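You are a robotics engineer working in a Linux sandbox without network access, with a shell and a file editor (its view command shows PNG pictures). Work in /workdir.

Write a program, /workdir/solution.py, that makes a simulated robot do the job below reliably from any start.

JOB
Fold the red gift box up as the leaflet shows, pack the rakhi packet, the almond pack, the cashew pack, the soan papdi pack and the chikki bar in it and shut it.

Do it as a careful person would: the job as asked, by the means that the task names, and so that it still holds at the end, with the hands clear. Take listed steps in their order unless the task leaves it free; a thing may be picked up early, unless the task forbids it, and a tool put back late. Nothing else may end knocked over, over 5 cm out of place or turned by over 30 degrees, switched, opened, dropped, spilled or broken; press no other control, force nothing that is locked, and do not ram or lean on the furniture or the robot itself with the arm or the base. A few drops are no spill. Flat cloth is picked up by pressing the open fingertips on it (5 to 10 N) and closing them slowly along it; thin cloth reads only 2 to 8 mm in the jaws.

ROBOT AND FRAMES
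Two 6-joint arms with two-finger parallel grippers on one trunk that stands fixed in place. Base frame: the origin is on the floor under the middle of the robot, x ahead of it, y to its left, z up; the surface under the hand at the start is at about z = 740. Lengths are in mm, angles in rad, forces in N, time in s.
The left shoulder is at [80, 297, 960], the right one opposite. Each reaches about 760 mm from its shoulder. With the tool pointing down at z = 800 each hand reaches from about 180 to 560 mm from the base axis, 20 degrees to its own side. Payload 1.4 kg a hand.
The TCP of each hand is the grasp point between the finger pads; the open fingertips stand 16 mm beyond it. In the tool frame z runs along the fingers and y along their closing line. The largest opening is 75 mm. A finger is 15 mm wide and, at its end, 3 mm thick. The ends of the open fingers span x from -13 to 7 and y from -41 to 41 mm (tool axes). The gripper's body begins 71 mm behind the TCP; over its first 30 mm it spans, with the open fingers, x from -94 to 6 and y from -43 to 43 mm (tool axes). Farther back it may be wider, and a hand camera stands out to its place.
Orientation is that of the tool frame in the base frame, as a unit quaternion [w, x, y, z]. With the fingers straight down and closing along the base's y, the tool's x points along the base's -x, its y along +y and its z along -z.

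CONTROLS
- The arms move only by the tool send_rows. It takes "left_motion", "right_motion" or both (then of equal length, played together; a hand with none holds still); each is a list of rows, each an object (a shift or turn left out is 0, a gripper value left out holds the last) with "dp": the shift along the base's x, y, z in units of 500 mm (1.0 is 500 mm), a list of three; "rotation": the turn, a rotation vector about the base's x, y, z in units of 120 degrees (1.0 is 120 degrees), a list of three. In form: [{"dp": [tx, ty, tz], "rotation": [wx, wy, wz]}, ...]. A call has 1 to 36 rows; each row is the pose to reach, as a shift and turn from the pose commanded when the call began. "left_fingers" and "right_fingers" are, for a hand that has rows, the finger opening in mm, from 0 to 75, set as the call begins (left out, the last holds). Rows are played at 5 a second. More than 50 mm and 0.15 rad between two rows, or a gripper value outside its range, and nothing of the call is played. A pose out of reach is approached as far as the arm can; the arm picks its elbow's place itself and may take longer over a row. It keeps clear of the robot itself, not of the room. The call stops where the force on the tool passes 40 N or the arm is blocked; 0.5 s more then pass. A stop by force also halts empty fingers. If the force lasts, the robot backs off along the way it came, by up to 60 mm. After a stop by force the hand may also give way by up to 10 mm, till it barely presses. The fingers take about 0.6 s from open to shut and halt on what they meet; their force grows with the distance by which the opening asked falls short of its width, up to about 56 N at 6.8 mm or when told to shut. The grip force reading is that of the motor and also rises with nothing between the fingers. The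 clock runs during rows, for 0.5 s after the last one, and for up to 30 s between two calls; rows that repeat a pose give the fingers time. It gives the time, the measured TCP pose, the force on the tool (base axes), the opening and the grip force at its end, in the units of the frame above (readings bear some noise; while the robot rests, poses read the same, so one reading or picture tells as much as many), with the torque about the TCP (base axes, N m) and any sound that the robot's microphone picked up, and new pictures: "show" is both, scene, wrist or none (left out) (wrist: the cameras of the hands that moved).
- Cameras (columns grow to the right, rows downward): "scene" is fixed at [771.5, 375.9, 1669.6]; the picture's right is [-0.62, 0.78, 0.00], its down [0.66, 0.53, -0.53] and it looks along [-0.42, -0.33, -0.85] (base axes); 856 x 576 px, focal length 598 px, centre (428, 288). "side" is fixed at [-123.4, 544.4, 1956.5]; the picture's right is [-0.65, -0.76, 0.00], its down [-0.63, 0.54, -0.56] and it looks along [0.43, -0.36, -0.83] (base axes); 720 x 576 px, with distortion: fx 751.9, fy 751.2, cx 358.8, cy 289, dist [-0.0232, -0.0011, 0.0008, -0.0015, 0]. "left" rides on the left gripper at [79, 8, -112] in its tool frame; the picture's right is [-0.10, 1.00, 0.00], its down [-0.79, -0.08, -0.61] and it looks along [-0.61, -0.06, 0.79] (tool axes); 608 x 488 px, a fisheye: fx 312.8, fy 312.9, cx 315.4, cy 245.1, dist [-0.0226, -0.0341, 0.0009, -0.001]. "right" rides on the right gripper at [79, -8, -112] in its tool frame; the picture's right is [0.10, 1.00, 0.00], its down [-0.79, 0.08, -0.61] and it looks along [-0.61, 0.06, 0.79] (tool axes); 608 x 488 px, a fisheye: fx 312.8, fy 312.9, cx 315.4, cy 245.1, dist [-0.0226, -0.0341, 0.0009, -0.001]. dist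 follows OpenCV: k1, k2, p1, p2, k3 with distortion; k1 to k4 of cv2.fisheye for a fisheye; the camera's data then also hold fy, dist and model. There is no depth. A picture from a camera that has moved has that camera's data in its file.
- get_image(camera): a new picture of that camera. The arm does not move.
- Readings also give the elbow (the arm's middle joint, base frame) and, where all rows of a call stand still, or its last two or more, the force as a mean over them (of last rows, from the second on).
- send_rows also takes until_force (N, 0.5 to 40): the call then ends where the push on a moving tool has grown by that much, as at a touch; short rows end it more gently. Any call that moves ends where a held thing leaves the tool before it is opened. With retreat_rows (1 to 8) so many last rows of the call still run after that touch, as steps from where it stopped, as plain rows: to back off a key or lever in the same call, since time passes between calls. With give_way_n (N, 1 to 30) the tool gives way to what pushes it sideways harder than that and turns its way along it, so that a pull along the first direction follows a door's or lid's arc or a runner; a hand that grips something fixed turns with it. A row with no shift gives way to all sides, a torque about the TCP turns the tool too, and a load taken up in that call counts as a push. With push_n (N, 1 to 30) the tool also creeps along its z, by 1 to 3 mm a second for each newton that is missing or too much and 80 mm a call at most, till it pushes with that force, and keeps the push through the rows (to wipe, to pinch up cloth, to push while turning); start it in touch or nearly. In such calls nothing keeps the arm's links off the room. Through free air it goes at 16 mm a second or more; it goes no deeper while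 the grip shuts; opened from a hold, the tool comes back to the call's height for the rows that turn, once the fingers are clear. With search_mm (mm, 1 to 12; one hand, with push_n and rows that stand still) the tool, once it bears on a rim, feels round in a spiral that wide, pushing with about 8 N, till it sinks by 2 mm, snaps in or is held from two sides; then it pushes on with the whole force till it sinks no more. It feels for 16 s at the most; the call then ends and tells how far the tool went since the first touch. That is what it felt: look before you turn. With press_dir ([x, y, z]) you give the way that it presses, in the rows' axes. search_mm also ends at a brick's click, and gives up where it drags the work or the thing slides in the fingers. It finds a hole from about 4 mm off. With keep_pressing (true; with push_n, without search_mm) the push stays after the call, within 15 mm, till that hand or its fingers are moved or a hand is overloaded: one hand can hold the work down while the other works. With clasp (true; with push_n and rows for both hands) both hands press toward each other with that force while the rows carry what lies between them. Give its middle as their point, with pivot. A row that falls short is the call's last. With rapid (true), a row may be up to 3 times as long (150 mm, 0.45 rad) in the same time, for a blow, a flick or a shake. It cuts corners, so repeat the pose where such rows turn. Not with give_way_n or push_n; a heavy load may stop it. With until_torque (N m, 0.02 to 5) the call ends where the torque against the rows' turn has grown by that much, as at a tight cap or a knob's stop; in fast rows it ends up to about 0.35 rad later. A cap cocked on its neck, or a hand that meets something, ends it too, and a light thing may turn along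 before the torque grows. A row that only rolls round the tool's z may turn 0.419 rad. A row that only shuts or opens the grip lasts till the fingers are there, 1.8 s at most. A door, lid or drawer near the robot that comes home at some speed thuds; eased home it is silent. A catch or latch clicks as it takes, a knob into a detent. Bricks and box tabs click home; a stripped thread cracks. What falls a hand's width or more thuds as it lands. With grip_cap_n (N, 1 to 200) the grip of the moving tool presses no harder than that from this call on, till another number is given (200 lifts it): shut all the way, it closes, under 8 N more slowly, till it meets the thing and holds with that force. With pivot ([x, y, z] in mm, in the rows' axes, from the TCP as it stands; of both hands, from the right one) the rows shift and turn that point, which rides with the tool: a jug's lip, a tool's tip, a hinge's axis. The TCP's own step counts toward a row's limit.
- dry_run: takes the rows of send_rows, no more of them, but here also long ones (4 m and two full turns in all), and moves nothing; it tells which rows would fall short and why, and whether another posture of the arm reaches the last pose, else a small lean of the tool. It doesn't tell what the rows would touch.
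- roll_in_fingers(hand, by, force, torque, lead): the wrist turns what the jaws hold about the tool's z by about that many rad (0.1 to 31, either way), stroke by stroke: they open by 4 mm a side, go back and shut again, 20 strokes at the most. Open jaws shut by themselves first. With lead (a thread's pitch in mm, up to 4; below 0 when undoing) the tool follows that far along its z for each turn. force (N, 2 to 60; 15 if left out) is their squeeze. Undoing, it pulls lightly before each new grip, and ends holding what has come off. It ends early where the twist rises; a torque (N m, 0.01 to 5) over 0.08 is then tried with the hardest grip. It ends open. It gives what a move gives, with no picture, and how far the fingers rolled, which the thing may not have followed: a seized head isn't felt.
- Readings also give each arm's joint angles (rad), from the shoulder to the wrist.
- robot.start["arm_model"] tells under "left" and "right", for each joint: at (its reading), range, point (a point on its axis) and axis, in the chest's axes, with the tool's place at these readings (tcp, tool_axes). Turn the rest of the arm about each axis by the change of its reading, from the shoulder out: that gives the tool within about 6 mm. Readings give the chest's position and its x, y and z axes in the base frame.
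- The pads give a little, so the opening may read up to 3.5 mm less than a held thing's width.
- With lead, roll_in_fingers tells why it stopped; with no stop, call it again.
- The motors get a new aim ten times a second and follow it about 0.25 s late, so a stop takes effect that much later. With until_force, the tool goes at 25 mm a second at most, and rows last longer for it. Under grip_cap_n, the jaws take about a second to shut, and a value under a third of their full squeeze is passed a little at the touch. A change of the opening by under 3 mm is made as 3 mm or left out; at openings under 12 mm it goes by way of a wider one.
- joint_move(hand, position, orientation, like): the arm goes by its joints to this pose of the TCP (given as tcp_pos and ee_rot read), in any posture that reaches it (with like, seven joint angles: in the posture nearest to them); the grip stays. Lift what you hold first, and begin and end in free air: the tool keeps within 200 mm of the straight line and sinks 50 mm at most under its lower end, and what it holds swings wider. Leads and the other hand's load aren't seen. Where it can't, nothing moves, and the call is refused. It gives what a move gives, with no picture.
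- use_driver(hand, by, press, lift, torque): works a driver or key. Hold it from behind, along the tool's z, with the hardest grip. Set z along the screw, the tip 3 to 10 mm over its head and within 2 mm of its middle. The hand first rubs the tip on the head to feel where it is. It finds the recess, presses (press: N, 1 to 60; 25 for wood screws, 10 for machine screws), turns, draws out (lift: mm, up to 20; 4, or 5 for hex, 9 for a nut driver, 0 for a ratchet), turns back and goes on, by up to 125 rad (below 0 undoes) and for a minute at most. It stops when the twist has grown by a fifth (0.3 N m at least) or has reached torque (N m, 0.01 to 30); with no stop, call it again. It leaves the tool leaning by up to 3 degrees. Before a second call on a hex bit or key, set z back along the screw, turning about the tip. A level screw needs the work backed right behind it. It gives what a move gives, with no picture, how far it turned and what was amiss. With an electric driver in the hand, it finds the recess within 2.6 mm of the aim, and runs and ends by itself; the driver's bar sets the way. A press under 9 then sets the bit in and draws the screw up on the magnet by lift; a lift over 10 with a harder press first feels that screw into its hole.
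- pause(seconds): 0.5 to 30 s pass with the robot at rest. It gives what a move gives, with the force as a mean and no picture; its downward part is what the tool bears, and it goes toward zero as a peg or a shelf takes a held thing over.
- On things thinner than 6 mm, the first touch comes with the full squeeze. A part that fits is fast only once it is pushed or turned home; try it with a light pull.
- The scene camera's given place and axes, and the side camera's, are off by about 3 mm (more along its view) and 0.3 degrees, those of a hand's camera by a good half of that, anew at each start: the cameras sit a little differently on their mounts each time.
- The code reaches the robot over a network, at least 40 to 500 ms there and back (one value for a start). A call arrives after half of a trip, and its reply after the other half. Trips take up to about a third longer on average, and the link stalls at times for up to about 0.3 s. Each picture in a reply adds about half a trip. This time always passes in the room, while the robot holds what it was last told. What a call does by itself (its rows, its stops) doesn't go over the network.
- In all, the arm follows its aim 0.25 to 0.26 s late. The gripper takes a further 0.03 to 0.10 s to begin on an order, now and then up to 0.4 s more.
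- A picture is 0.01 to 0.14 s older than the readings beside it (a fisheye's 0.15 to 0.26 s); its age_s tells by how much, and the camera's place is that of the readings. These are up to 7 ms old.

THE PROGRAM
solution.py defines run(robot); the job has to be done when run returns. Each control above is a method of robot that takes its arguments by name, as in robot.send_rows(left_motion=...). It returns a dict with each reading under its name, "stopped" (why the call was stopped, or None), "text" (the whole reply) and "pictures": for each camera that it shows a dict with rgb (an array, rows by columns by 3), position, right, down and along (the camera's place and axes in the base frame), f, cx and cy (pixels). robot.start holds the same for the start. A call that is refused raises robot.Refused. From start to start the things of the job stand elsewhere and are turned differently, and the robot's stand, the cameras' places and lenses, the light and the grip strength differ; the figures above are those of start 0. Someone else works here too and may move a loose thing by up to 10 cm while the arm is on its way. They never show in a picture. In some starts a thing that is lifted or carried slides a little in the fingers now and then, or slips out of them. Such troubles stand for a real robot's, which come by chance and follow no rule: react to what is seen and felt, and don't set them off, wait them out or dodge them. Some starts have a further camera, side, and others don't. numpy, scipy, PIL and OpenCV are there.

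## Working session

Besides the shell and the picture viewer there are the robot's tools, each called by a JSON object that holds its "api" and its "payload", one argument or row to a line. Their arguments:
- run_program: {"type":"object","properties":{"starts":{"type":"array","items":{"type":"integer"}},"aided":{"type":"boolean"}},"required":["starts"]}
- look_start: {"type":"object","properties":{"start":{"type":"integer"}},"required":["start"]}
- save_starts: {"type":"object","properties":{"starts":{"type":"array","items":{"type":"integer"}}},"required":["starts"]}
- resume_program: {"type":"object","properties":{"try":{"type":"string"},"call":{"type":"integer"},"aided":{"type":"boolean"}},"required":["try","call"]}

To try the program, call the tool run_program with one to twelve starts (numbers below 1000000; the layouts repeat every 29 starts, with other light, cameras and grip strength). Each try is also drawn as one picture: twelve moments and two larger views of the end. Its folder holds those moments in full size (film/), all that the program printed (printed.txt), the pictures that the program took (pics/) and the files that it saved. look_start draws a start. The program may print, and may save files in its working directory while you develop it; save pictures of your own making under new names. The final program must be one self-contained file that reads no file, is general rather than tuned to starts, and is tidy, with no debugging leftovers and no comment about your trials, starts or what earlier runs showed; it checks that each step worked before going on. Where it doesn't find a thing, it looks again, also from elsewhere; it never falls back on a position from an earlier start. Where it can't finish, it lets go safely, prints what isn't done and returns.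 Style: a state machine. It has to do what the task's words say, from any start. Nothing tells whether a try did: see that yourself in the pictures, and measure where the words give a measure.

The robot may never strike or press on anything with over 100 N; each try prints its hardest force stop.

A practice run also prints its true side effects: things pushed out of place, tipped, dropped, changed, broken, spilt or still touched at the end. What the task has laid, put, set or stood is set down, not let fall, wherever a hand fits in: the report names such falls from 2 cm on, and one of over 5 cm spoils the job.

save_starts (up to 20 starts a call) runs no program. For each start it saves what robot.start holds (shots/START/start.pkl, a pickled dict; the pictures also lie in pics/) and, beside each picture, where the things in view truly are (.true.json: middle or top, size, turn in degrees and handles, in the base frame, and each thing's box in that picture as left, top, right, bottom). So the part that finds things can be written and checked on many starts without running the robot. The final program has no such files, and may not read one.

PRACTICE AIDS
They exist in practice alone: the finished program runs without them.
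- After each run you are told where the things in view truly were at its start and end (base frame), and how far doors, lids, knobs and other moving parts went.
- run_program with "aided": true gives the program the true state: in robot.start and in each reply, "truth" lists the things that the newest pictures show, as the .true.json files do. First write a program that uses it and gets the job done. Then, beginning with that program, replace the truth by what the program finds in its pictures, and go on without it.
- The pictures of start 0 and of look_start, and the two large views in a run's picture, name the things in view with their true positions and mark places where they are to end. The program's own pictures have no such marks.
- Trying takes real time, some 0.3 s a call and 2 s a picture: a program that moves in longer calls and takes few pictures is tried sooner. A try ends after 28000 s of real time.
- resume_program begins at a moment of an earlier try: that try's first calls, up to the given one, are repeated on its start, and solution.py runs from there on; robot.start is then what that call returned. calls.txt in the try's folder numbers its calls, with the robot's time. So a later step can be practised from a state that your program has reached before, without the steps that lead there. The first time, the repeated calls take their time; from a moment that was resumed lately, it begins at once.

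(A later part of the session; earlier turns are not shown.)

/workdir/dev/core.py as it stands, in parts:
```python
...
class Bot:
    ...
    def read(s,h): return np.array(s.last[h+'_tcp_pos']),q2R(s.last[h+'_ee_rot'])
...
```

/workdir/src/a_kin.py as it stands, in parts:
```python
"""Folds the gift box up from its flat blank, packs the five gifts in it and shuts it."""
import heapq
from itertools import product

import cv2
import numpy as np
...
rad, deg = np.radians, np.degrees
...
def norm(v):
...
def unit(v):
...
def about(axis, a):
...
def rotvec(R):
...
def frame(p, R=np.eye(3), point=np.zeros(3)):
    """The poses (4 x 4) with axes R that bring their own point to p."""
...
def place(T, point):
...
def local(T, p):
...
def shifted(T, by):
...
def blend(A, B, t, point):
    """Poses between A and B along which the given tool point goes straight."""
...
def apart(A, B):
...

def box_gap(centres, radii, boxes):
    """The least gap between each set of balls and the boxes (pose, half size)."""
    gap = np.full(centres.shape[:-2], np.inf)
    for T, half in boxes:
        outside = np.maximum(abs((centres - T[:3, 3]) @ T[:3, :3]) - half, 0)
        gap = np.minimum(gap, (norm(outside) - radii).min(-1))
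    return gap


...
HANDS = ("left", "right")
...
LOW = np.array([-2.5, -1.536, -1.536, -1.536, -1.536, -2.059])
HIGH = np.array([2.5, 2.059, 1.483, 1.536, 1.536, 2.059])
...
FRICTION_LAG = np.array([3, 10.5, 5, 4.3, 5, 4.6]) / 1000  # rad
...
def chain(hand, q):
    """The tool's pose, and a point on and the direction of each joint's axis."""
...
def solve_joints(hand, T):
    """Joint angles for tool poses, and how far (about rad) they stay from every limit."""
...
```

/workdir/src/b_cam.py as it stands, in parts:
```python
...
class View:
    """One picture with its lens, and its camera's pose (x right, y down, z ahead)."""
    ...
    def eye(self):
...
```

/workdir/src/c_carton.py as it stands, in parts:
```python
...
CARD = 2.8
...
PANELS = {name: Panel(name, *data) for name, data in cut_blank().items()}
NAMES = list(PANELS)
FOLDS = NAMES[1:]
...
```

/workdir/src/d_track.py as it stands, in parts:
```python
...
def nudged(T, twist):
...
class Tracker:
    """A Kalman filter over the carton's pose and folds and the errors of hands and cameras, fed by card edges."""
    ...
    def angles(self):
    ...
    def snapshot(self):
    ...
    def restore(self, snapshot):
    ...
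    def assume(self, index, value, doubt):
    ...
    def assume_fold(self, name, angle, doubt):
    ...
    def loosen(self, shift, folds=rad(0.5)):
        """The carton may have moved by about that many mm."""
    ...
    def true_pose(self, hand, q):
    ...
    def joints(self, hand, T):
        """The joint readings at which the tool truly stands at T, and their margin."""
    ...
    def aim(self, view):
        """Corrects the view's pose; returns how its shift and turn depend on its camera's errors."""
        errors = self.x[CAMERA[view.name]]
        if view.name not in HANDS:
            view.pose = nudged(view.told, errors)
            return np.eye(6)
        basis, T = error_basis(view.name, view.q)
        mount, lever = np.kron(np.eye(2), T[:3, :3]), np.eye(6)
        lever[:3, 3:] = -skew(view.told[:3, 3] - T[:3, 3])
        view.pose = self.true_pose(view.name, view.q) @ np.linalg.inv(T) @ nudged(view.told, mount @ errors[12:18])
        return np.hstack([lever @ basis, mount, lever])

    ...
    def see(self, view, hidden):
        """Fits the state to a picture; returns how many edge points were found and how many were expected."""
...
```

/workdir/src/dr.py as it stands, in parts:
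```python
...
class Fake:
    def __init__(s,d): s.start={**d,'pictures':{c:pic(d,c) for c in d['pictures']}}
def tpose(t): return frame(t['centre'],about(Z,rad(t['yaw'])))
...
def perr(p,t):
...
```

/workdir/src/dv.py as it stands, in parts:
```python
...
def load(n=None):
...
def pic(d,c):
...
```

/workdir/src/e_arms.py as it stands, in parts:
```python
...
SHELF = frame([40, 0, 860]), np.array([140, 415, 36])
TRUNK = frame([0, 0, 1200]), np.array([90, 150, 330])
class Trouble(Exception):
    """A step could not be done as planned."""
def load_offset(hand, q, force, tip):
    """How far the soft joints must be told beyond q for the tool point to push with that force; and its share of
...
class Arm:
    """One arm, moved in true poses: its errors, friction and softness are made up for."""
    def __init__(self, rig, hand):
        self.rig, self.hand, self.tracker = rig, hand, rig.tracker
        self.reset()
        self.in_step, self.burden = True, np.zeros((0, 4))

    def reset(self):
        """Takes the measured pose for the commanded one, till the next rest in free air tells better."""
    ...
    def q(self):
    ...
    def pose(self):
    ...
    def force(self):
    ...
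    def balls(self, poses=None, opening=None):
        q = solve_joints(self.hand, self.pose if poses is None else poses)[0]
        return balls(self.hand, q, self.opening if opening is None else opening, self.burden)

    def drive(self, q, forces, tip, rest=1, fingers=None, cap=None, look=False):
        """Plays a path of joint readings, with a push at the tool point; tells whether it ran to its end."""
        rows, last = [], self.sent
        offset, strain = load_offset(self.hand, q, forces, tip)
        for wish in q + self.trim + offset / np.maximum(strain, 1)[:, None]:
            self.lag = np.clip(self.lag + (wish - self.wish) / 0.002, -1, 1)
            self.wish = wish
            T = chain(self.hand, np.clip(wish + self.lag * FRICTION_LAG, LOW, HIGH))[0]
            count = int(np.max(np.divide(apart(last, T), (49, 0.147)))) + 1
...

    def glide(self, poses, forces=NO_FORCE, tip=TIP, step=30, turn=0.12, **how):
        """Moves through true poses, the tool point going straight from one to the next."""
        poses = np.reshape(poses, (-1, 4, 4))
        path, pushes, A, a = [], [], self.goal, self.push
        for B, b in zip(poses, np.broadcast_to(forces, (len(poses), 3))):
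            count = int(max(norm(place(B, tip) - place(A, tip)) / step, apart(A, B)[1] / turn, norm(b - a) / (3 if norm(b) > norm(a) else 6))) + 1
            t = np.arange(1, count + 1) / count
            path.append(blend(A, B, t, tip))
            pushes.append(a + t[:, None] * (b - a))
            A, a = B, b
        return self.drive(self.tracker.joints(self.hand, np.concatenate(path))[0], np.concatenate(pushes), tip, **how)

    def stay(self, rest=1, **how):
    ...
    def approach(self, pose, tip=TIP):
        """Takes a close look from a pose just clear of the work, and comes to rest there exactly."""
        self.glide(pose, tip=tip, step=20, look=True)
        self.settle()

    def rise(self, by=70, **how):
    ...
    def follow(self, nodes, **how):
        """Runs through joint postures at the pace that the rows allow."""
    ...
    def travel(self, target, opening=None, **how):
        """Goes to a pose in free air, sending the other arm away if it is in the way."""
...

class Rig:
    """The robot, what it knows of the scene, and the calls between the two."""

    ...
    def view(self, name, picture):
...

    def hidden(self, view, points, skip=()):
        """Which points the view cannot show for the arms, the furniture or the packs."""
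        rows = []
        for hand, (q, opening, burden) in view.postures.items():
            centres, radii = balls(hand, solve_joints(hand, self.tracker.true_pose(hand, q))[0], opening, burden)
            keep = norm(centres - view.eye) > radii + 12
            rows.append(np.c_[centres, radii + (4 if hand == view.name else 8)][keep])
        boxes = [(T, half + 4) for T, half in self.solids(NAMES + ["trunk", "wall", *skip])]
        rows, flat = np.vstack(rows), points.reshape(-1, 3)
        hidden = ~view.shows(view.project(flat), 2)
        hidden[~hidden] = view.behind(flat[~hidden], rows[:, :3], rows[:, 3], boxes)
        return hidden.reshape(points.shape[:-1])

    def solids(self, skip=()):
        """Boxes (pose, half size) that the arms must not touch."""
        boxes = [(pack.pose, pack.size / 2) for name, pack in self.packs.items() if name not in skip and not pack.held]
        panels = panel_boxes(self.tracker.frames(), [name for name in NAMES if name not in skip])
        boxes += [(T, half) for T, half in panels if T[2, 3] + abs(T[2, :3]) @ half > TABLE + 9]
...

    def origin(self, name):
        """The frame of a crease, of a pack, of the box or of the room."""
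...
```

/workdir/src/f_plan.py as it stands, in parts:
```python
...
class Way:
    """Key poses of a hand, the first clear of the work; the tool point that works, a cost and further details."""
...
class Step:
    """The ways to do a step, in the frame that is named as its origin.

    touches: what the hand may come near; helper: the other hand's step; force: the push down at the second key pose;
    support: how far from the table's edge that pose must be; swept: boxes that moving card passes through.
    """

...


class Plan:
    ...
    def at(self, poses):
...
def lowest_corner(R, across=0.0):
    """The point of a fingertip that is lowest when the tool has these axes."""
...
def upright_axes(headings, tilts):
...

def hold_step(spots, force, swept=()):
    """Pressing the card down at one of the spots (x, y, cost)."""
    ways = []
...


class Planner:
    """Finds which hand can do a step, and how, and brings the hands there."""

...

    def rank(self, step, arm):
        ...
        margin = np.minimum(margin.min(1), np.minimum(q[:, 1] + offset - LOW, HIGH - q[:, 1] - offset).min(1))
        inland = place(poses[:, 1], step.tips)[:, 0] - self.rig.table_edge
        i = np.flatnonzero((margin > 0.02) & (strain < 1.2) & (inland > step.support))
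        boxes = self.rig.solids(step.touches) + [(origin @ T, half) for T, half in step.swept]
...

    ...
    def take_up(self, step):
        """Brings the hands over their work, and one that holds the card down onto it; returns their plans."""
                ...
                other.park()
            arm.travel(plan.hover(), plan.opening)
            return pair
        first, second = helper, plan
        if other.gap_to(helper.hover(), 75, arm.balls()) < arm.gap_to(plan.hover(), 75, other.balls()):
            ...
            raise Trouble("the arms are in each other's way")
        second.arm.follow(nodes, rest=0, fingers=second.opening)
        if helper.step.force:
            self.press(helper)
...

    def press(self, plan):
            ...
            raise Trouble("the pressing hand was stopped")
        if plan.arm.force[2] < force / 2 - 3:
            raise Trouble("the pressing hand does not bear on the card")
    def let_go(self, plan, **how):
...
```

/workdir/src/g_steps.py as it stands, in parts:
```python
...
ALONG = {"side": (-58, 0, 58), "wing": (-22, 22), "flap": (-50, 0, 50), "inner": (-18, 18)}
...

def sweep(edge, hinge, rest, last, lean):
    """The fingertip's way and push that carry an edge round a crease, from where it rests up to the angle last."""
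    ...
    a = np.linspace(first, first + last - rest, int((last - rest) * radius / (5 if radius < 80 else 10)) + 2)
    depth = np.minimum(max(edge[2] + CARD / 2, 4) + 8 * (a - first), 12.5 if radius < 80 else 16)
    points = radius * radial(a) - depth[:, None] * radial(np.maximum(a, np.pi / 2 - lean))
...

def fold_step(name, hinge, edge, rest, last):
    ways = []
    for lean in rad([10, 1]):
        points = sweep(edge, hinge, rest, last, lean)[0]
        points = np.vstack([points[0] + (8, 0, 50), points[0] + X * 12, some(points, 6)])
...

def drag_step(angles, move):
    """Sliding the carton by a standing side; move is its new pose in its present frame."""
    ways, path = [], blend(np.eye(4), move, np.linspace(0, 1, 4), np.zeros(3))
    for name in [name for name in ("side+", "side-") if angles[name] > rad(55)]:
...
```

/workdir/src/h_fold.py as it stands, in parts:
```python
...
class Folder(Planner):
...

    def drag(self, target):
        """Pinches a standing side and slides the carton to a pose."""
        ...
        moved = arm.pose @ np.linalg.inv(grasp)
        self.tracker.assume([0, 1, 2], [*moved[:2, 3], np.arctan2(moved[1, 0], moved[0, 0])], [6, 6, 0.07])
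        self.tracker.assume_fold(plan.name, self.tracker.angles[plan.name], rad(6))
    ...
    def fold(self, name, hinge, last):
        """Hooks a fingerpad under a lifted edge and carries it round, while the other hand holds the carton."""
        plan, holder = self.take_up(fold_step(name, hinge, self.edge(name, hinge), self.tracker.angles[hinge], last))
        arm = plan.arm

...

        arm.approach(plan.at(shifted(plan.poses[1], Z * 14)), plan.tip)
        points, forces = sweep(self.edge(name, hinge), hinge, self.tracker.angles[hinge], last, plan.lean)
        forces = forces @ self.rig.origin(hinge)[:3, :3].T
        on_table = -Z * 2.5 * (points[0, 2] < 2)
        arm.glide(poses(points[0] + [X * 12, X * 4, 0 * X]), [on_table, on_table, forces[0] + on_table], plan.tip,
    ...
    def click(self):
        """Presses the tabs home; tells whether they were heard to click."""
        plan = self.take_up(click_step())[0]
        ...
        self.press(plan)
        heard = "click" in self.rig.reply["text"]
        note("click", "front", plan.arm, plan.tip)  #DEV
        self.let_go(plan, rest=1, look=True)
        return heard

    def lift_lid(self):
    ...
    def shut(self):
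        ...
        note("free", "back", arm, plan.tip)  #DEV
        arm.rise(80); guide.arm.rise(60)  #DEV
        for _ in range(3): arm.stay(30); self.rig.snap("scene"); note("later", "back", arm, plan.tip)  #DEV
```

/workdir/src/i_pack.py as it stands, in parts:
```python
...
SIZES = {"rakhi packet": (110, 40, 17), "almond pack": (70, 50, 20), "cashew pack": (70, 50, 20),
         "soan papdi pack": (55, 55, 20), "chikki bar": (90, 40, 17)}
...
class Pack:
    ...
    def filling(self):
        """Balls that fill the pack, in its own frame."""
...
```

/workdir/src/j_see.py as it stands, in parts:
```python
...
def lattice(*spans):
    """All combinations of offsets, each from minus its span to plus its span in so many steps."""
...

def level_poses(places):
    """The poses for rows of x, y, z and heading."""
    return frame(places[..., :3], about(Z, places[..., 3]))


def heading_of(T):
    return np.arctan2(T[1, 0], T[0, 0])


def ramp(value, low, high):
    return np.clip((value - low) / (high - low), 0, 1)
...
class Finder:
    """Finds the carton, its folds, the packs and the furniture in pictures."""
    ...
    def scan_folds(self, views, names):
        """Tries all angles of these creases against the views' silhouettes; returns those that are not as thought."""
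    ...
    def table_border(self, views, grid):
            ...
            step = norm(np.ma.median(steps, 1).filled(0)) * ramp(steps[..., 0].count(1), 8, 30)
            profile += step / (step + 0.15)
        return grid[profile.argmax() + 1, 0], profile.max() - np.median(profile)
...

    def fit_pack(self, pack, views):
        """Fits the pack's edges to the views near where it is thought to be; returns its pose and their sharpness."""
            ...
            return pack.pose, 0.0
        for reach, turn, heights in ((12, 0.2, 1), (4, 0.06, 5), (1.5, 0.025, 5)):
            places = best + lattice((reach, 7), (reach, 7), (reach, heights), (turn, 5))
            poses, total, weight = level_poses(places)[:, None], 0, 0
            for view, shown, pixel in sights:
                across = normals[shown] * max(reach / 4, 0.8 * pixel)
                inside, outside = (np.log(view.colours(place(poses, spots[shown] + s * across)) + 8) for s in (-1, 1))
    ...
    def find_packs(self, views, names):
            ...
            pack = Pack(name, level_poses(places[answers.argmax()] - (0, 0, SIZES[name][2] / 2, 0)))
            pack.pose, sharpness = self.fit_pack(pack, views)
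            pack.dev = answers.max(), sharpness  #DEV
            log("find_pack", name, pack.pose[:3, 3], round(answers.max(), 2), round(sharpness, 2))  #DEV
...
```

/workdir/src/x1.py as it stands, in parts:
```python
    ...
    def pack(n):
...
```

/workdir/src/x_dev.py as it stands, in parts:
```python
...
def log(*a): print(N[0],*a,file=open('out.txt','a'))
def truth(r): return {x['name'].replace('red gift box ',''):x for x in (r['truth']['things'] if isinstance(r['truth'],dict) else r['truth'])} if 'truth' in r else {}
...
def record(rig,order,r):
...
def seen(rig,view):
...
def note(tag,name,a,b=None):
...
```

View /tmp/a.png

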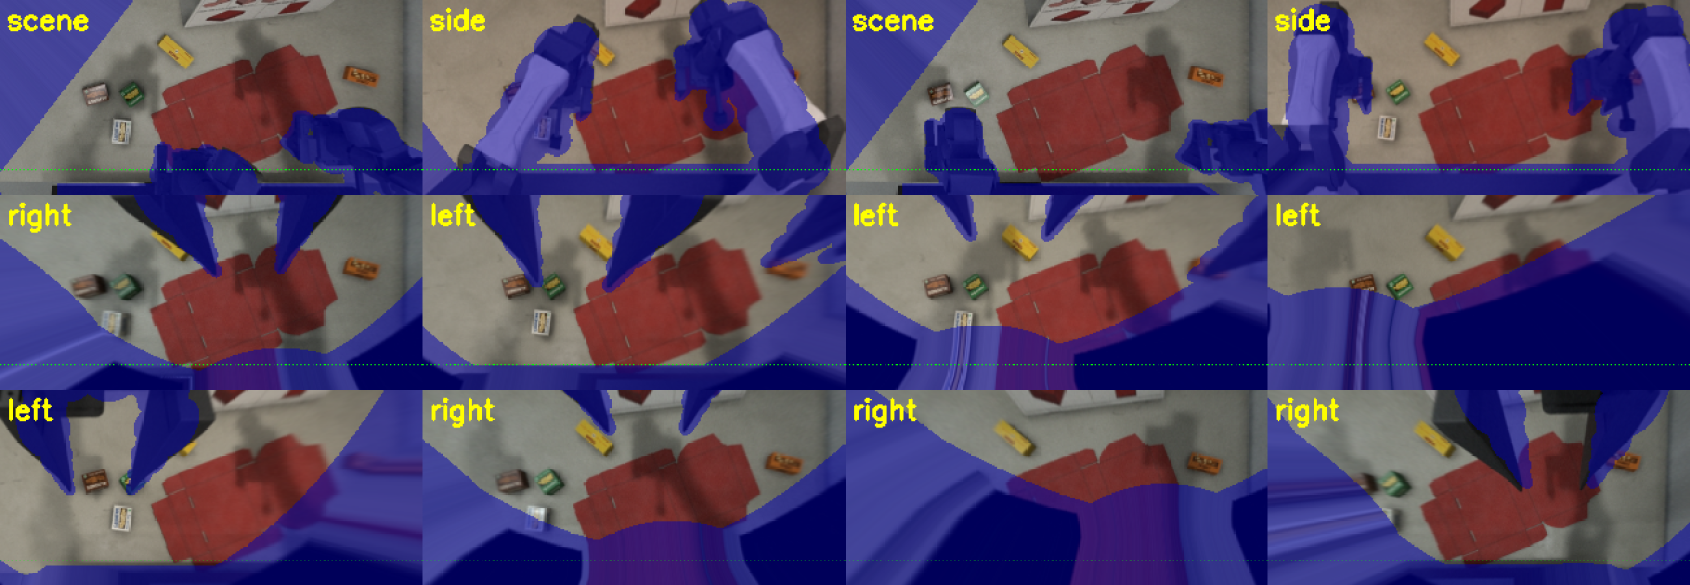

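```bash
cd /workdir/src && python3 - <<'E'
s=open('d_track.py').read()
s=s.replace('''        view.pose = self.true_pose(view.name, view.q) @ np.linalg.inv(T) @ nudged''','''        view.tool = self.true_pose(view.name, view.q)
        view.pose = view.tool @ np.linalg.inv(T) @ nudged''')
open('d_track.py','w').write(s)
s=open('e_arms.py').read()
s=s.replace('''            centres, radii = balls(hand, solve_joints(hand, self.tracker.true_pose(hand, q))[0], opening, burden)
''','''            tool = view.tool if hand == view.name else self.tracker.true_pose(hand, q)
            centres, radii = balls(hand, solve_joints(hand, tool)[0], opening, burden)
''')
open('e_arms.py','w').write(s)
s=open('j_see.py').read()
s=s.replace("profile += step / (step + 0.15)","profile += ramp(step, 0.06, 0.4)")
s=s.replace("def fit_pack(self, pack, views):","def fit_pack(self, pack, views, turn=0.2):")
s=s.replace('''        for reach, turn, heights in ((12, 0.2, 1), (4, 0.06, 5), (1.5, 0.025, 5)):
            places = best + lattice((reach, 7), (reach, 7), (reach, heights), (turn, 5))
''','''        for reach, count, heights, turn in ((16, 9, 1, turn), (4, 7, 5, 0.08), (1.5, 5, 5, 0.025)):
            places = best + lattice((reach, count), (reach, count), (reach, heights), (turn, max(int(turn / 0.08), 5)))
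''').replace("max(reach / 4, 0.8 * pixel)","max(reach / 5, 0.8 * pixel)")
s=s.replace("self.fit_pack(pack, views)\n","self.fit_pack(pack, views, np.pi / 2)\n")
open('j_see.py','w').write(s)
E
python3 t8.py s 58 59 66 69 71 75 > /tmp/o1 & python3 t8.py z 0 1 2 3 4 5 6 7 8 9 10 > /tmp/o2; wait; cat /tmp/o1 /tmp/o2 | cut -c1-250
```

```text
58 True [-2.7 -2. ] 0.3 [0.91, 0.38] | [620.0, -139.44] 2.29 8.55 | 188.0 5.16 -492.0 3.86 | [8.3 3.2 0.7 4.8]
     rak [-3,-1,0] 0 0.78 0.62; soa [-2,-1,0] 1 0.49 0.54; chi [-3,-4,0] 0 0.77 0.54; alm [-2,-1,-1] 0 0.50 0.55; cas [-2,-2,-1] -0 0.58 0.60; 
59 True [ 0.7 -4.4] 0.1 [0.98, 0.47] | [685.0, -159.44] -18.33 8.61 | 240.0 5.0 -544.0 5.09 | [6.5 2.3 1.  5.2]
     rak [1,-2,1] -0 0.73 0.60; soa [2,-3,0] -1 0.52 0.59; chi [-1,-5,0] 0 0.70 0.53; alm [2,-3,0] -0 0.38 0.63; cas [2,-4,0] 1 0.52 0.44; 
66 True [-2.8 -0.6] 0.2 [0.98, 0.43] | [645.0, -176.67] 6.88 8.2 | 140.0 1.32 -640.0 2.68 | [9.4 3.6 0.5 6.7]
     rak [-2,-1,0] -0 0.77 0.52; soa [-1,0,0] -1 0.54 0.52; chi [-3,0,1] -1 0.76 0.48; alm [-1,1,0] -0 0.46 0.58; cas [-2,1,0] -1 0.69 0.61; 
69 True [ 0.1 -2. ] -0.5 [0.95, 0.45] | [780.0, -110.0] 9.17 8.77 | 292.0 8.75 -540.0 4.94 | [10.7  2.6  0.9  6.5]
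     rak [1,-1,0] 0 0.73 0.55; soa [1,0,0] -0 0.58 0.62; chi [-1,-2,0] -1 0.73 0.53; alm [1,-1,0] -0 0.56 0.62; cas [1,0,0] 1 0.63 0.54; 
71 True [-1.3 -3.2] -0.3 [0.97, 0.44] | [805.0, 38.33] 9.17 7.96 | 336.0 9.69 -492.0 4.94 | [8.  2.6 0.8 4.1]
     rak [-3,-2,0] 0 0.79 0.58; soa [-3,-6,0] -1 0.42 0.46; chi [-1,-2,0] 0 0.75 0.52; alm [-4,-1,0] -0 0.51 0.59; cas [-3,-2,0] 0 0.56 0.56; 
75 True [-2.9 -2.9] -0.3 [0.94, 0.41] | [735.0, 110.0] 6.88 7.04 | 236.0 7.9 -444.0 3.52 | [3.3 2.2 0.4 4.1]
     rak [-2,-2,0] 0 0.73 0.58; soa [-2,-2,0] -0 0.54 0.59; chi [-3,-3,0] -0 0.72 0.53; alm [-3,-2,-2] 0 0.45 0.54; cas [-3,-4,0] -0 0.52 0.51; 
0 True [-0.2 -0.4] 0.1 [0.89, 0.36] | [625.0, -139.44] 2.29 2.2 | 192.0 3.21 -492.0 1.22 | [4.3 1.7 0.4 3.7]
     rak [1,1,0] -1 0.70 0.50; soa [1,-1,-2] -1 0.41 0.53; chi [-3,-2,0] -1 0.70 0.50; alm [0,-1,-2] -0 0.55 0.56; cas [2,0,1] -0 0.62 0.51; 
1 True [ 1.5 -7. ] 0.3 [0.97, 0.46] | [690.0, -168.89] -18.33 2.58 | 240.0 3.0 -548.0 0.5 | [3.4 1.1 0.1 2.4]
     rak [2,-6,0] -1 0.77 0.48; soa [1,-6,0] 1 0.55 0.53; chi [1,-6,1] -1 0.56 0.55; alm [1,-6,0] -1 0.41 0.55; cas [2,-5,0] 0 0.59 0.47; 
2 True [ 0.3 -1.6] -0.2 [0.95, 0.44] | [800.0, 171.67] -13.75 2.17 | 288.0 3.0 -440.0 0.82 | [3.2 1.4 0.3 3.5]
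     rak [1,0,0] 0 0.65 0.56; soa [1,-1,0] -3 0.45 0.45; chi [-1,-1,0] 1 0.48 0.42; alm [2,1,0] 1 0.47 0.52; cas [-1,-1,0] 1 0.61 0.51; 
3 True [-1.9 -3.7] -0.4 [0.95, 0.48] | [675.0, 87.78] 6.88 2.18 | 240.0 3.98 -496.0 0.65 | [2.5 1.1 0.2 2.7]
     rak [1,-4,0] -0 0.79 0.53; soa [-1,-2,0] -1 0.46 0.62; chi [-1,-4,1] -0 0.76 0.53; alm [-2,-1,0] -1 0.37 0.61; cas [-1,-2,0] 0 0.57 0.51; 
4 True [ 0.2 -6.5] -0.1 [0.91, 0.42] | [795.0, -60.56] -2.29 1.95 | 336.0 3.0 -500.0 0.64 | [4.9 1.2 0.3 3.1]
     rak [-1,-4,2] -0 0.65 0.61; soa [0,-5,0] 0 0.51 0.61; chi [0,-8,1] 0 0.76 0.57; alm [0,-4,0] -0 0.26 0.46; cas [0,-6,-1] 1 0.59 0.55; 
5 True [-2.4  2.4] 0.2 [0.99, 0.38] | [635.0, 1.11] 4.58 3.01 | 240.0 3.0 -444.0 3.0 | [3.4 1.3 0.3 2.9]
     rak [-5,1,2] 1 0.65 0.55; soa [-5,4,-4] 2 0.47 0.61; chi [-3,1,0] -0 0.77 0.64; alm [-5,4,-4] 1 0.37 0.53; cas [-5,4,-2] 0 0.71 0.57; 
6 True [-2.2 -2.5] 0.3 [0.96, 0.41] | [505.0, 60.56] -4.58 1.26 | 240.0 2.89 -544.0 1.46 | [3.  0.9 0.3 1.9]
     rak [31,14,2] 50 0.39 0.38; soa [3,-7,-4] 32 0.47 0.34; chi [-3,-4,1] -1 0.76 0.58; alm [0,-1,0] -0 0.34 0.48; cas [-1,-3,-1] -0 0.38 0.71; 
7 True [-4.6 -1.5] -0.7 [0.89, 0.4] | [660.0, 6.11] 6.88 2.03 | 232.0 3.36 -488.0 0.81 | [5.  1.3 0.4 3.1]
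     rak [-5,1,0] -0 0.71 0.56; soa [-3,0,0] 0 0.49 0.51; chi [-6,0,1] 1 0.69 0.55; alm [-4,0,1] 0 0.26 0.59; cas [-4,0,-1] -1 0.75 0.56; 
8 True [0.1 1.9] 0.5 [0.99, 0.42] | [650.0, -166.67] 6.88 2.36 | 140.0 1.0 -636.0 2.13 | [3.2 1.1 0.2 3. ]
     rak [2,0,6] 1 0.77 0.53; soa [2,1,2] -1 0.48 0.46; chi [1,2,-1] -1 0.67 0.56; alm [-7,-8,-3] 5 0.54 0.44; cas [-1,4,0] -0 0.61 0.49; 
9 True [ 1.  -3.9] -0.3 [0.89, 0.43] | [845.0, 139.44] 2.29 2.18 | 340.0 3.0 -444.0 0.77 | [3.4 1.5 0.3 2.6]
     rak [-1,-5,0] 0 0.55 0.52; soa [1,-2,0] 2 0.46 0.63; chi [2,-1,2] 0 0.59 0.45; alm [1,-2,-2] -1 0.42 0.58; cas [1,-2,0] -1 0.49 0.48; 
10 True [-2.9  1.1] -0.1 [0.94, 0.54] | [810.0, -45.56] 16.04 2.63 | 336.0 4.0 -536.0 0.83 | [2.9 1.  0.2 2.1]
     rak [-2,3,0] 1 0.69 0.52; soa [-21,5,-1] 1 0.30 0.48; chi [-6,8,2] -5 0.59 0.47; alm [-3,2,-1] 0 0.42 0.53; cas [-2,5,-1] 1 0.61 0.50; 
```

```bash
cd /workdir/src && cat > t9.py <<'E'
from dr import *
import builtins
out=[]; builtins.log=lambda *a: out.append(a)
prev=None
for run in sys.argv[1:]:
    L=[d for d in load(run) if d['pictures']]; rig=Rig(Fake({**L[0],'pictures':{}})); f=Finder(rig); t=rig.tracker; G=[]
    for i,d in enumerate(L):
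        t.restore(d['state']); rig.reply=d; rig.packs={k:Pack(k,p) for k,(p,s) in d.get('packs',{}).items()}
        c=list(d['pictures'])[0]; v=rig.view(c,pic(d,c)); rig.see(v); G.append(v)
        s=f"{d['n']}{c[:2]} {v.found}/{v.expected}{'!!!' if v.differs else ''}"
        if c=='scene' and len(G)>1:
            V=G[-2:]; out.clear(); t0=time.time(); ch=f.scan_folds(V,FOLDS); s+=f" false {({k:round(deg(a)) for k,a in ch.items()})} max {max(o[-1] for o in out)} t {time.time()-t0:.1f}"
            A=t.angles
            if prev:
                moved=[k for k in FOLDS if abs(A[k]-prev[k])>rad(12)]; snap=t.snapshot()
                for k in moved: t.assume_fold(k,prev[k],.1)
                out.clear(); ch=f.scan_folds(V,moved*2); s+=f"\n     fwd {({k:(round(deg(A[k])),round(deg(ch.get(k,prev[k])))) for k in moved})} {[o[-1] for o in out[:len(moved)]]}"
                t.restore(ps)
                for k in moved: t.assume_fold(k,A[k],.1)
                for w in PV: t.aim(w)
                out.clear(); ch=f.scan_folds(PV,moved*2); s+=f"\n     rev {({k:(round(deg(prev[k])),round(deg(ch.get(k,A[k])))) for k in moved})} {[o[-1] for o in out[:len(moved)]]}"
                t.restore(snap)
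            prev=A; PV=V; ps=t.snapshot(); s+='\n'
        print(s.replace('np.float64','').replace("'",''),end=' ')
E
python3 t9.py 26_12 28_12 30_12 31_12 35_12 36_12 37_12 38_12 | cut -c1-330
```

```text
5le 147/167 6sc 243/244 false {} max 0.074 t 1.5
 11le 162/167 12sc 243/244 false {} max 0.03 t 1.4
     fwd {} []
     rev {} []
 17le 162/168 18sc 244/245 false {} max 0.059 t 1.4
     fwd {} []
     rev {} []
 20le 149/162 29le 118/127 31le 159/178 41le 123/149 45le 151/171 54le 182/202 55sc 188/200 false {} max 0.048 t 1.4
     fwd {side-: (86, 85), fore-: (-28, -25), aft-: (-25, -25)} [(0.898), (0.338), (0.268)]
     rev {side-: (0, 0), fore-: (0, 5), aft-: (0, 0)} [(0.594), (0.279), (0.305)]
 58le 161/182 67le 123/155 73ri 154/167 81ri 205/223 82sc 232/234 false {} max 0.074 t 1.4
     fwd {side+: (87, 90), fore+: (-39, -40), aft+: (-38, -35)} [(0.232), (0.843), (0.597)]
     rev {side+: (1, 0), fore+: (0, 5), aft+: (0, 0)} [(0.193), (0.328), (0.415)]
 86le 131/136 92le 138/141 96ri 144/181 103ri 122/144 107le 165/169 112le 139/144 116ri 83/89 122ri 94/160 116ri 116/145 123ri 105/133 128le 96/98 134le 125/154 138le 98/113 146le 163/175 150le 65/75 166le 61/77 150le 60/71 168le 72/74 171le 100/141 179le 111/142 181ri 140/152 192ri 144/152 198ri 81/82 206ri 51/81 209ri 141/150 
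```

```bash
cd /workdir/src && cat > t9.py <<'E'
from dr import *
import builtins
out=[]; builtins.log=lambda *a: out.append(a)
for run in sys.argv[1:]:
    L=[d for d in load(run) if d['pictures']]; rig=Rig(Fake({**L[0],'pictures':{}})); f=Finder(rig); t=rig.tracker; S=[]
    for i,d in enumerate(L):
        t.restore(d['state']); rig.reply=d; rig.packs={k:Pack(k,p) for k,(p,s) in d.get('packs',{}).items()}; T=truth(d)
        for k in SIZES:
            if k in T and k in rig.packs: rig.packs[k].pose=tpose(T[k])
        c=list(d['pictures'])[0]; v=rig.view(c,pic(d,c)); rig.see(v)
        s=f"{d['n']}{c[0]} {v.found}/{v.expected}{'!!!' if v.differs else ''}"
        out.clear(); ch=f.scan_folds([v],FOLDS)
        if ch: s+=' '+' '.join(f'{o[1]}:{o[2]}>{o[4]}({o[5]})' for o in out if o[1] in ch)
        if int(run.split('_')[0])>=37:
            for k,p in rig.packs.items():
                if k in T and norm(p.pose[:2,3]-v.eye[:2])<170:
                    p.pose=nudged(p.pose,np.array([6,-7,0,0,0,.1])); p.pose,sh=f.fit_pack(p,[v]); e=perr(p,T[k])
                    if sh: s+=f" [{k[:3]} {e[0].round().astype(int).tolist()} {e[1]:.0f} {sh:.2f}]".replace(', ',',')
                    p.pose=tpose(T[k])
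        S.append(s)
    print(run,'; '.join(S))
E
python3 t9.py 26_12 28_12 30_12 > /tmp/o1 & python3 t9.py 31_12 35_12 36_12 37_12 38_12 >/tmp/o2; wait; cat /tmp/o1 /tmp/o2
```

```text
26_12 5l 147/167; 6s 243/244; 11l 162/167; 12s 243/244; 17l 162/168; 18s 244/245; 20l 149/162; 29l 118/127; 31l 159/178; 41l 123/149; 45l 151/171; 54l 182/202; 55s 188/200; 58l 161/182; 67l 123/155; 73r 154/167; 81r 205/223; 82s 232/234; 86l 131/136; 92l 138/141; 96r 144/181; 103r 122/144; 107l 165/169; 112l 139/144; 116r 83/89; 122r 94/160
28_12 116r 116/145; 123r 105/133; 128l 96/98; 134l 125/154; 138l 98/113; 146l 163/175; 150l 65/75; 166l 61/77 front:94>50(0.263)
30_12 150l 60/71; 168l 75/78; 171l 100/141; 179l 111/142; 181r 140/152; 192r 144/152; 198r 81/82; 206r 51/81; 209r 141/150; 220r 163/167; 224r 87/94; 233r 95/104; 236r 137/155; 247r 119/131; 251r 102/107; 259r 44/51
31_12 235l 107/113; 239l 125/130; 241r 137/157; 251r 119/132; 255r 107/115; 264r 121/132; 268r 141/154; 276r 121/127; 279l 84/99; 286l 104/115; 291l 125/136
35_12 241r 135/154; 251r 118/131; 255r 114/120; 262r 125/129; 266r 143/157; 274r 53/121!!! back:23>5(0.298); 278l 70/146!!! flap:79>120(0.232) wing-:95>120(0.313); 293r 36/48
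36_12 266r 143/158; 274r 100/110; 278l 111/124; 295r 0/60!!! front:89>60(0.133) lid:90>10(1.104)
37_12 277l 87/102 [rak [1,0,1] 0 0.59]; 283l 109/120 [rak [4,-3,-2] -1 0.59]; 289l 118/131 [rak [2,-2,1] -1 0.75]; 291l 0/0 [alm [2,0,-2] -0 0.64]; 298l 64/78 [rak [1,-2,1] -1 0.74] [alm [4,-2,-4] -0 0.64]; 303l 82/93 [rak [1,-2,2] -1 0.75] [alm [1,-2,1] -0 0.68]; 305l 0/0 [cas [2,-1,1] 0 0.52]
38_12 305l 0/0 [cas [2,-1,1] 0 0.52]; 312l 154/182 [rak [1,-3,1] -0 0.71] [cas [1,-2,1] -1 0.71]; 320l 162/188 [rak [2,-2,1] 1 0.72] [cas [1,-2,2] 1 0.79]; 322l 29/38 [soa [2,-2,-2] 0 0.58]; 329l 63/81 [rak [1,-2,1] 1 0.77] [cas [1,-2,0] 1 0.69] [soa [8,4,-3] -2 0.58]; 337l 86/96 [rak [1,-2,1] -0 0.78] [cas [1,-2,2] 1 0.72] [soa [0,-2,2] -1 0.75]; 339r 9/12 [chi [0,-4,-1] 0 0.59]; 345r 17/20 [chi [-1,-4,-1] -0 0.61]; 351r 24/26 [chi [0,-3,0] -2 0.59]; 353r 62/66 [chi [1,-2,-2] -1 0.59]; 360r 96/114 [cas [0,-2,1] 1 0.83] [chi [0,-2,0] -0 0.70]; 368r 107/126 [cas [1,-2,2] -0 0.83] [soa [0,-2,2] -1 0.66] [chi [1,-2,1] -0 0.75]; 371l 145/161 [cas [0,-1,2] -0 0.74]; 387r 26/35
```

```bash
cd /workdir/src && cp -r ../src /tmp/src_bak1 && python3 - <<'E'
def sub(f,*pairs):
    s=open(f).read()
    for a,b in zip(pairs[::2],pairs[1::2]):
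        if isinstance(a,tuple): i=s.index(a[0]); j=s.index(a[1],i); s=s[:i]+b+s[j:]
        else: assert a in s,(f,a); s=s.replace(a,b)
    open(f,'w').write(s)
open('ed.py','w').write('''def sub(f,*pairs):
    s=open(f).read()
    for a,b in zip(pairs[::2],pairs[1::2]):
        if isinstance(a,tuple): i=s.index(a[0]); j=s.index(a[1],i); s=s[:i]+b+s[j:]
        else: assert a in s,(f,a); s=s.replace(a,b)
    open(f,'w').write(s)
''')
sub('a_kin.py','import heapq\n','import heapq\nfrom collections import Counter\nfrom enum import Enum, auto\n',
'''def box_gap(''','''def level_poses(places):
    """The poses for rows of x, y, z and heading."""
    return frame(places[..., :3], about(Z, places[..., 3]))


def heading_of(T):
    return np.arctan2(T[1, 0], T[0, 0])


def box_gap(''')
sub('j_see.py',('def level_poses','def ramp'),'')
sub('e_arms.py',
('    def drive(self','    def glide('),'''    def rows(self, q, forces, tip):
        """The poses to tell the arm for a path of joint readings, with a push at the tool point."""
        rows, last = [], self.sent
        offset, strain = load_offset(self.hand, q, forces, tip)
        for wish in q + self.trim + offset / np.maximum(strain, 1)[:, None]:
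            self.lag = np.clip(self.lag + (wish - self.wish) / 0.002, -1, 1)
            self.wish = wish
            T = chain(self.hand, np.clip(wish + self.lag * FRICTION_LAG, LOW, HIGH))[0]
            count = int(np.max(np.divide(apart(last, T), (49, 0.147)))) + 1
            rows += list(blend(last, T, np.arange(1, count + 1) / count, np.zeros(3)))
            last = T
        self.aim, self.push, self.tip = q[-1], np.broadcast_to(forces, (len(q), 3))[-1], tip
        return rows

    def drive(self, q, forces, tip, rest=1, fingers=None, cap=200, look=False):
        grip = {} if fingers is None else {self.hand + "_fingers": float(np.clip(fingers, 0, 75)), "grip_cap_n": cap}
        return self.rig.play({self: self.rows(q, forces, tip)}, rest, look, **grip)

''',
'''        self.in_step, self.burden = True, np.zeros((0, 4))
''','''        self.in_step, self.held, self.grasp = True, None, None
''',
'''        return balls(self.hand, q, self.opening if opening is None else opening, self.burden)
''','''        burden = self.held.filling(self.grasp) if self.held else ()
        return balls(self.hand, q, self.opening if opening is None else opening, burden)
''',
'''        self.glide(pose, tip=tip, step=20, look=True)
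''','''        self.glide(pose, tip=tip, step=20, look=True)
        self.rig.verify()
''',
('class Rig:','    def hidden('),'''def agreement(views):
    """The share of the carton's edges that the views show where they are expected."""
    return (sum(view.found for view in views) + 4) / (sum(view.expected for view in views) + 4)


class Rig:
    """The robot, what it knows of the scene, and the calls between the two."""

    def __init__(self, robot):
        self.robot, self.reply = robot, robot.start
        self.tracker, self.tracking = Tracker(), False
        self.arms = [Arm(self, hand) for hand in HANDS]
        self.packs, self.furniture, self.table_edge = {}, {"shelf": SHELF, "trunk": TRUNK}, None
        self.fixed_cameras = ["scene"] + ["side"] * ("side" in robot.start["pictures"])
        self.views = [self.view(name, picture) for name, picture in robot.start["pictures"].items()]
        self.clicks = 0

    def call(self, control, **order):
        reply = control(**order)
        self.reply = {**self.reply, **reply}
        self.clicks += reply.get("text", "").count("click")
        record(self, order, reply)  #DEV
        for arm in self.arms:
            if arm.held:
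                arm.held.pose = arm.pose @ arm.grasp
        for name, picture in (reply.get("pictures") or {}).items():
            self.views = self.views[-11:] + [self.view(name, picture)]
            if self.tracking:
                self.see(self.views[-1])
        return reply

    def play(self, paths, rest=1, look=False, **order):
        """Plays each arm's rows together and rests; tells whether they ran to their end."""
        count = max(len(rows) for rows in paths.values()) + rest
        for first in range(0, count, 36):
            for arm, rows in paths.items():
                part = np.array(rows + rows[-1:] * (count - len(rows)))[first:first + 36]
                shifts = (part[:, :3, 3] - arm.sent[:3, 3]) / 500
                turns = rotvec(part[:, :3, :3] @ arm.sent[:3, :3].T) / rad(120)
                order[arm.hand + "_motion"] = [{"dp": s.tolist(), "rotation": t.tolist()} for s, t in zip(shifts, turns)]
                arm.sent = part[-1]
            if look and first + 36 >= count:
                order["show"] = "wrist"
            reply, order = self.call(self.robot.send_rows, **order), {}
            if "out of reach" in reply["text"] or reply["stopped"]: log("STOP", reply["stopped"], [l[:200] for l in reply["text"].split("\\n") if "reach" in l])  #DEV
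            for arm in paths:
                arm.in_step &= "out of reach" not in reply["text"]
                if reply["stopped"]:
                    arm.reset()
            if reply["stopped"]:
                return False
        return True

    def view(self, name, picture):
        view = View(name, picture)
        view.postures = {arm.hand: (arm.q, arm.opening) for arm in self.arms}
        view.q = view.postures[name][0] if name in HANDS else None
        self.tracker.aim(view)
        return view

    def see(self, view):
        """Lets a picture correct what is known, unless it does not show the carton about as expected."""
        before, fits = self.tracker.snapshot(), []
        for slip in (0, 9):
            self.tracker.loosen(slip, 0)
            view.found, view.expected = self.tracker.see(view, self.hidden)
            fits.append((agreement([view]) - slip / 70, view.found, view.expected, self.tracker.snapshot()))
            self.tracker.restore(before)
            if agreement([view]) > 0.7:
                break
        share, view.found, view.expected, after = max(fits, key=lambda fit: fit[0])
        self.tracker.restore(after if share > 0.55 and view.expected else before)
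        self.tracker.aim(view)
        seen(self, view)  #DEV

    def snap(self, *hands):
        """New pictures from the fixed cameras and from these hands."""
        names = [*self.fixed_cameras, *hands]
        for name in names:
            self.call(self.robot.get_image, camera=name)
        return self.views[-len(names):]

    def verify(self):
        """Makes sure that the carton lies as it is thought to, by the newest picture and if need be by more."""
        newest = self.views[-1:]
        if agreement(newest) < 0.68 and agreement(newest + self.snap()) < 0.66:
            raise Trouble("the carton does not lie as expected")

''',
"for hand, (q, opening, burden) in view.postures.items():","for hand, (q, opening) in view.postures.items():",
"solve_joints(hand, tool)[0], opening, burden)","solve_joints(hand, tool)[0], opening)",
'''        boxes = [(T, half + 4) for T, half in self.solids(NAMES + ["trunk", "wall", *skip])]
''','''        boxes = self.solids(NAMES + ["trunk", "wall", *skip])
        boxes += [arm.held.box for arm in self.arms if arm.held and arm.held.name not in skip]
''',"rows[:, 3], boxes)","rows[:, 3], [(T, half + 4) for T, half in boxes])",
'''        boxes = [(pack.pose, pack.size / 2) for name, pack in self.packs.items() if name not in skip and not pack.held]
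''','''        held = [arm.held for arm in self.arms]
        boxes = [pack.box for name, pack in self.packs.items() if name not in skip and pack not in held]
''')
sub('f_plan.py',
'''        inland = place(poses[:, 1], step.tips)[:, 0] - self.rig.table_edge
''','''        inland = place(poses[:, 1:], step.tips[:, None])[..., 0].min(1) - self.rig.table_edge
''',"how far from the table's edge that pose must be","how far from the table's edge the work must stay",
('def hold_step(','class Planner'),'''def hold_step(spots, force, swept=(), path=np.eye(4)[None]):
    """Pressing the card down at one of the spots (x, y, cost), while the carton goes along a path of poses."""
    ways = []
    for R, (x, y, cost) in product(upright_axes(np.arange(0, 360, 20), [-30, -15, 12, 28]), spots):
        tip = lowest_corner(R)
        hover, down = frame([(x, y, CARD + 55), (x, y, CARD)], R, tip)
        ways.append(Way([hover, *(path @ down), *(path[1:][-1:] @ hover)], tip, cost))
    return Step("hold the card down", "box", ways, 50, force=force, support=35, swept=swept)


''',
'''            arm.travel(plan.hover(), plan.opening)
            return pair
''','''            arm.travel(plan.hover(), plan.opening, rest=1, look=True)
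            self.rig.verify()
            return pair
''',
'''        second.arm.follow(nodes, rest=0, fingers=second.opening)
''','''        second.arm.follow(nodes, rest=1, fingers=second.opening, look=True)
        self.rig.verify()
''',
'''        if plan.arm.force[2] < force / 2 - 3:''','''        log("  press", plan.arm.hand, force, plan.arm.force)  #DEV
        if plan.arm.force[2] < force * 0.6 - 7:''')
sub('g_steps.py',
('def drag_step','    ways, path'),'''def slide_step(move):
    """Sliding the flat blank under the fingertips of both hands; move is its new pose in its present frame."""
    path = blend(np.eye(4), move, np.linspace(0, 1, 3), np.zeros(3))
    step, step.helper = (hold_step([(x, y, abs(x) / 150 + abs(y - rows[0]) / 150) for x in (-60, 0, 60) for y in rows], 8,
                                   path=path) for rows in ((-60, -115, -5), (215, 165, 110, 270)))
    step.title = "slide the blank"
    return step


def drag_step(angles, move):
    """Sliding the carton by a standing side."""
''',
'''def sweep(edge, hinge, rest, last, lean):''','''def sweep(edge, hinge, rest, last, lean, overhangs):''',
"max(edge[2] + CARD / 2, 4)","max(edge[2] + CARD / 2, 9 if overhangs else 4)",
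"def fold_step(name, hinge, edge, rest, last):","def fold_step(name, hinge, edge, rest, last, overhangs):",
"points = sweep(edge, hinge, rest, last, lean)[0]","points = sweep(edge, hinge, rest, last, lean, overhangs)[0]")
sub('h_fold.py',
'''    def drag(self, target):''','''    def overhangs(self, name):
        """Whether a finger can get under the panel's edge beside the table."""
        along = np.array(ALONG[name.rstrip("+-")])
        edge = place(self.rig.origin(name), PANELS[name].length * X + along[:, None] * Y)
        return edge[:, 0].max() < self.rig.table_edge - 10

    def slide(self, target):
        """Presses both hands on the blank and slides it to a pose."""
        move = np.linalg.inv(self.tracker.box) @ target
        plans = self.take_up(slide_step(move))
        self.press(plans[0])
        count = int(norm(move[:3, 3]) / 12 + abs(heading_of(move)) / 0.06) + 3
        path, paths = self.tracker.box @ blend(np.eye(4), move, np.linspace(0, 1, count), np.zeros(3)), {}
        for plan in plans:
            poses = path @ plan.poses[1]
            pushes = (0.45 * unit(np.gradient(place(poses, plan.tip), axis=0)) - Z) * plan.step.force
            paths[plan.arm] = plan.arm.rows(self.tracker.joints(plan.arm.hand, poses)[0], pushes, plan.tip)
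        grips = [local(self.tracker.box, place(plan.arm.pose, plan.tip)) for plan in plans]
        self.rig.play(paths)
        for plan in plans: note("slid", "floor", plan.arm)  #DEV
        ends = [place(plan.arm.pose, plan.tip) for plan in plans]
        heading = np.arctan2(*(ends[1] - ends[0])[1::-1]) - np.arctan2(*(grips[1] - grips[0])[1::-1])
        moved = frame(np.mean(ends, 0), about(Z, heading), np.mean(grips, 0))
        self.tracker.assume([0, 1, 2], [*moved[:2, 3], heading], [8, 8, 0.05])
        log("predicted", self.tracker.x[:2], deg(self.tracker.x[2]))  #DEV
        self.let_go(plans[0])
        self.let_go(plans[1], rest=1, look=True)

    def drag(self, target):''',
"[*moved[:2, 3], np.arctan2(moved[1, 0], moved[0, 0])]","[*moved[:2, 3], heading_of(moved)]",
'''        plan, holder = self.take_up(fold_step(name, hinge, self.edge(name, hinge), self.tracker.angles[hinge], last))
''','''        overhangs = self.overhangs(name)
        plan, holder = self.take_up(fold_step(name, hinge, self.edge(name, hinge), self.tracker.angles[hinge], last,
                                              overhangs))
''',
"self.tracker.angles[hinge], last, plan.lean)","self.tracker.angles[hinge], last, plan.lean, overhangs)",
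"-Z * 2.5 * (points[0, 2] < 2)","-Z * 2.5 * (points[0, 2] < 2 and not overhangs)",
"arm.approach(plan.at(shifted(plan.poses[1], Z * 14)), plan.tip)","arm.approach(plan.at(shifted(plan.poses[1], Z * 14 * (not overhangs))), plan.tip)",
'''        """Presses the tabs home; tells whether they were heard to click."""''','''        """Presses on the front wall, so that its tabs click into the floor."""''',
'''        heard = "click" in self.rig.reply["text"]
''','','''        return heard
''','',
'''        arm.rise(80); guide.arm.rise(60)  #DEV
        for _ in range(3): arm.stay(30); self.rig.snap("scene"); note("later", "back", arm, plan.tip)  #DEV
''','')
E
grep -n "click" ../runs/031_start12/out.txt | head -5; python3 - <<'E'
import sys; sys.path.insert(0,'/workdir/src')
from dv import *
for d in load('31_12'):
    if 'click' in d['text']: print(d['text'][:900])
E
```

```text
5:238 HEARD heard: click, click
6:238   click [-5.   0.2 47.5] aim [-4.  -0.  55.1] w 0.0 g 39.3 F [ 0.  0. 29.] front=90 top=91 inner=88 side+=89 fore+=90 side-=89 fore-=90 [399.0, 89.0] -179.0
8:239 CHECKPOINT click front=90 top=92 inner=88 side+=89 fore+=90 aft+=85 wing+=95 side-=89 fore-=90 aft-=90 wing-=94 | truth front=90 top=92 inner=88 side+=89 fore+=90 wing+=95 fore-=90
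time_s: 528.1
left_tcp_pos: [397.9, 166.3, 806.2]
left_ee_rot: [0.021, -0.012, 1.0, -0.002]
left_contact_force: [-0.5, 0.2, 28.7]
left_ft_torque: [0.04, 0.16, -0.03]
left_gripper_width: 0.0
left_finger_force: 39.3
left_joint angles: [0.337, 0.628, 0.0, 1.702, 0.77, 1.58, 0.363]
left_elbow: [225.0, 241.9, 1174.0]
right_tcp_pos: [330.1, -175.2, 866.9]
right_ee_rot: [-0.135, 0.674, 0.677, 0.263]
right_contact_force: [0.5, -0.8, -0.8]
right_ft_torque: [-0.06, -0.02, 0.02]
right_gripper_width: 74.6
right_finger_force: 0.0
right_joint angles: [-0.009, 0.089, 0.0, 2.463, 0.391, 1.0, 1.616]
right_elbow: [103.0, -300.1, 1223.0]
left joints allow a turn about the tool's z of: [2.443, -1.745]
chest position: [-0.3, -0.2, 960.0]
chest axes: [[1.0, 0.0, 0.0003], [0.0, 1.0, 0.0002], [-0.0003, -0.0002, 1.0]]
heard: click, click
stops so far: 2, the hardest at 40 N
```

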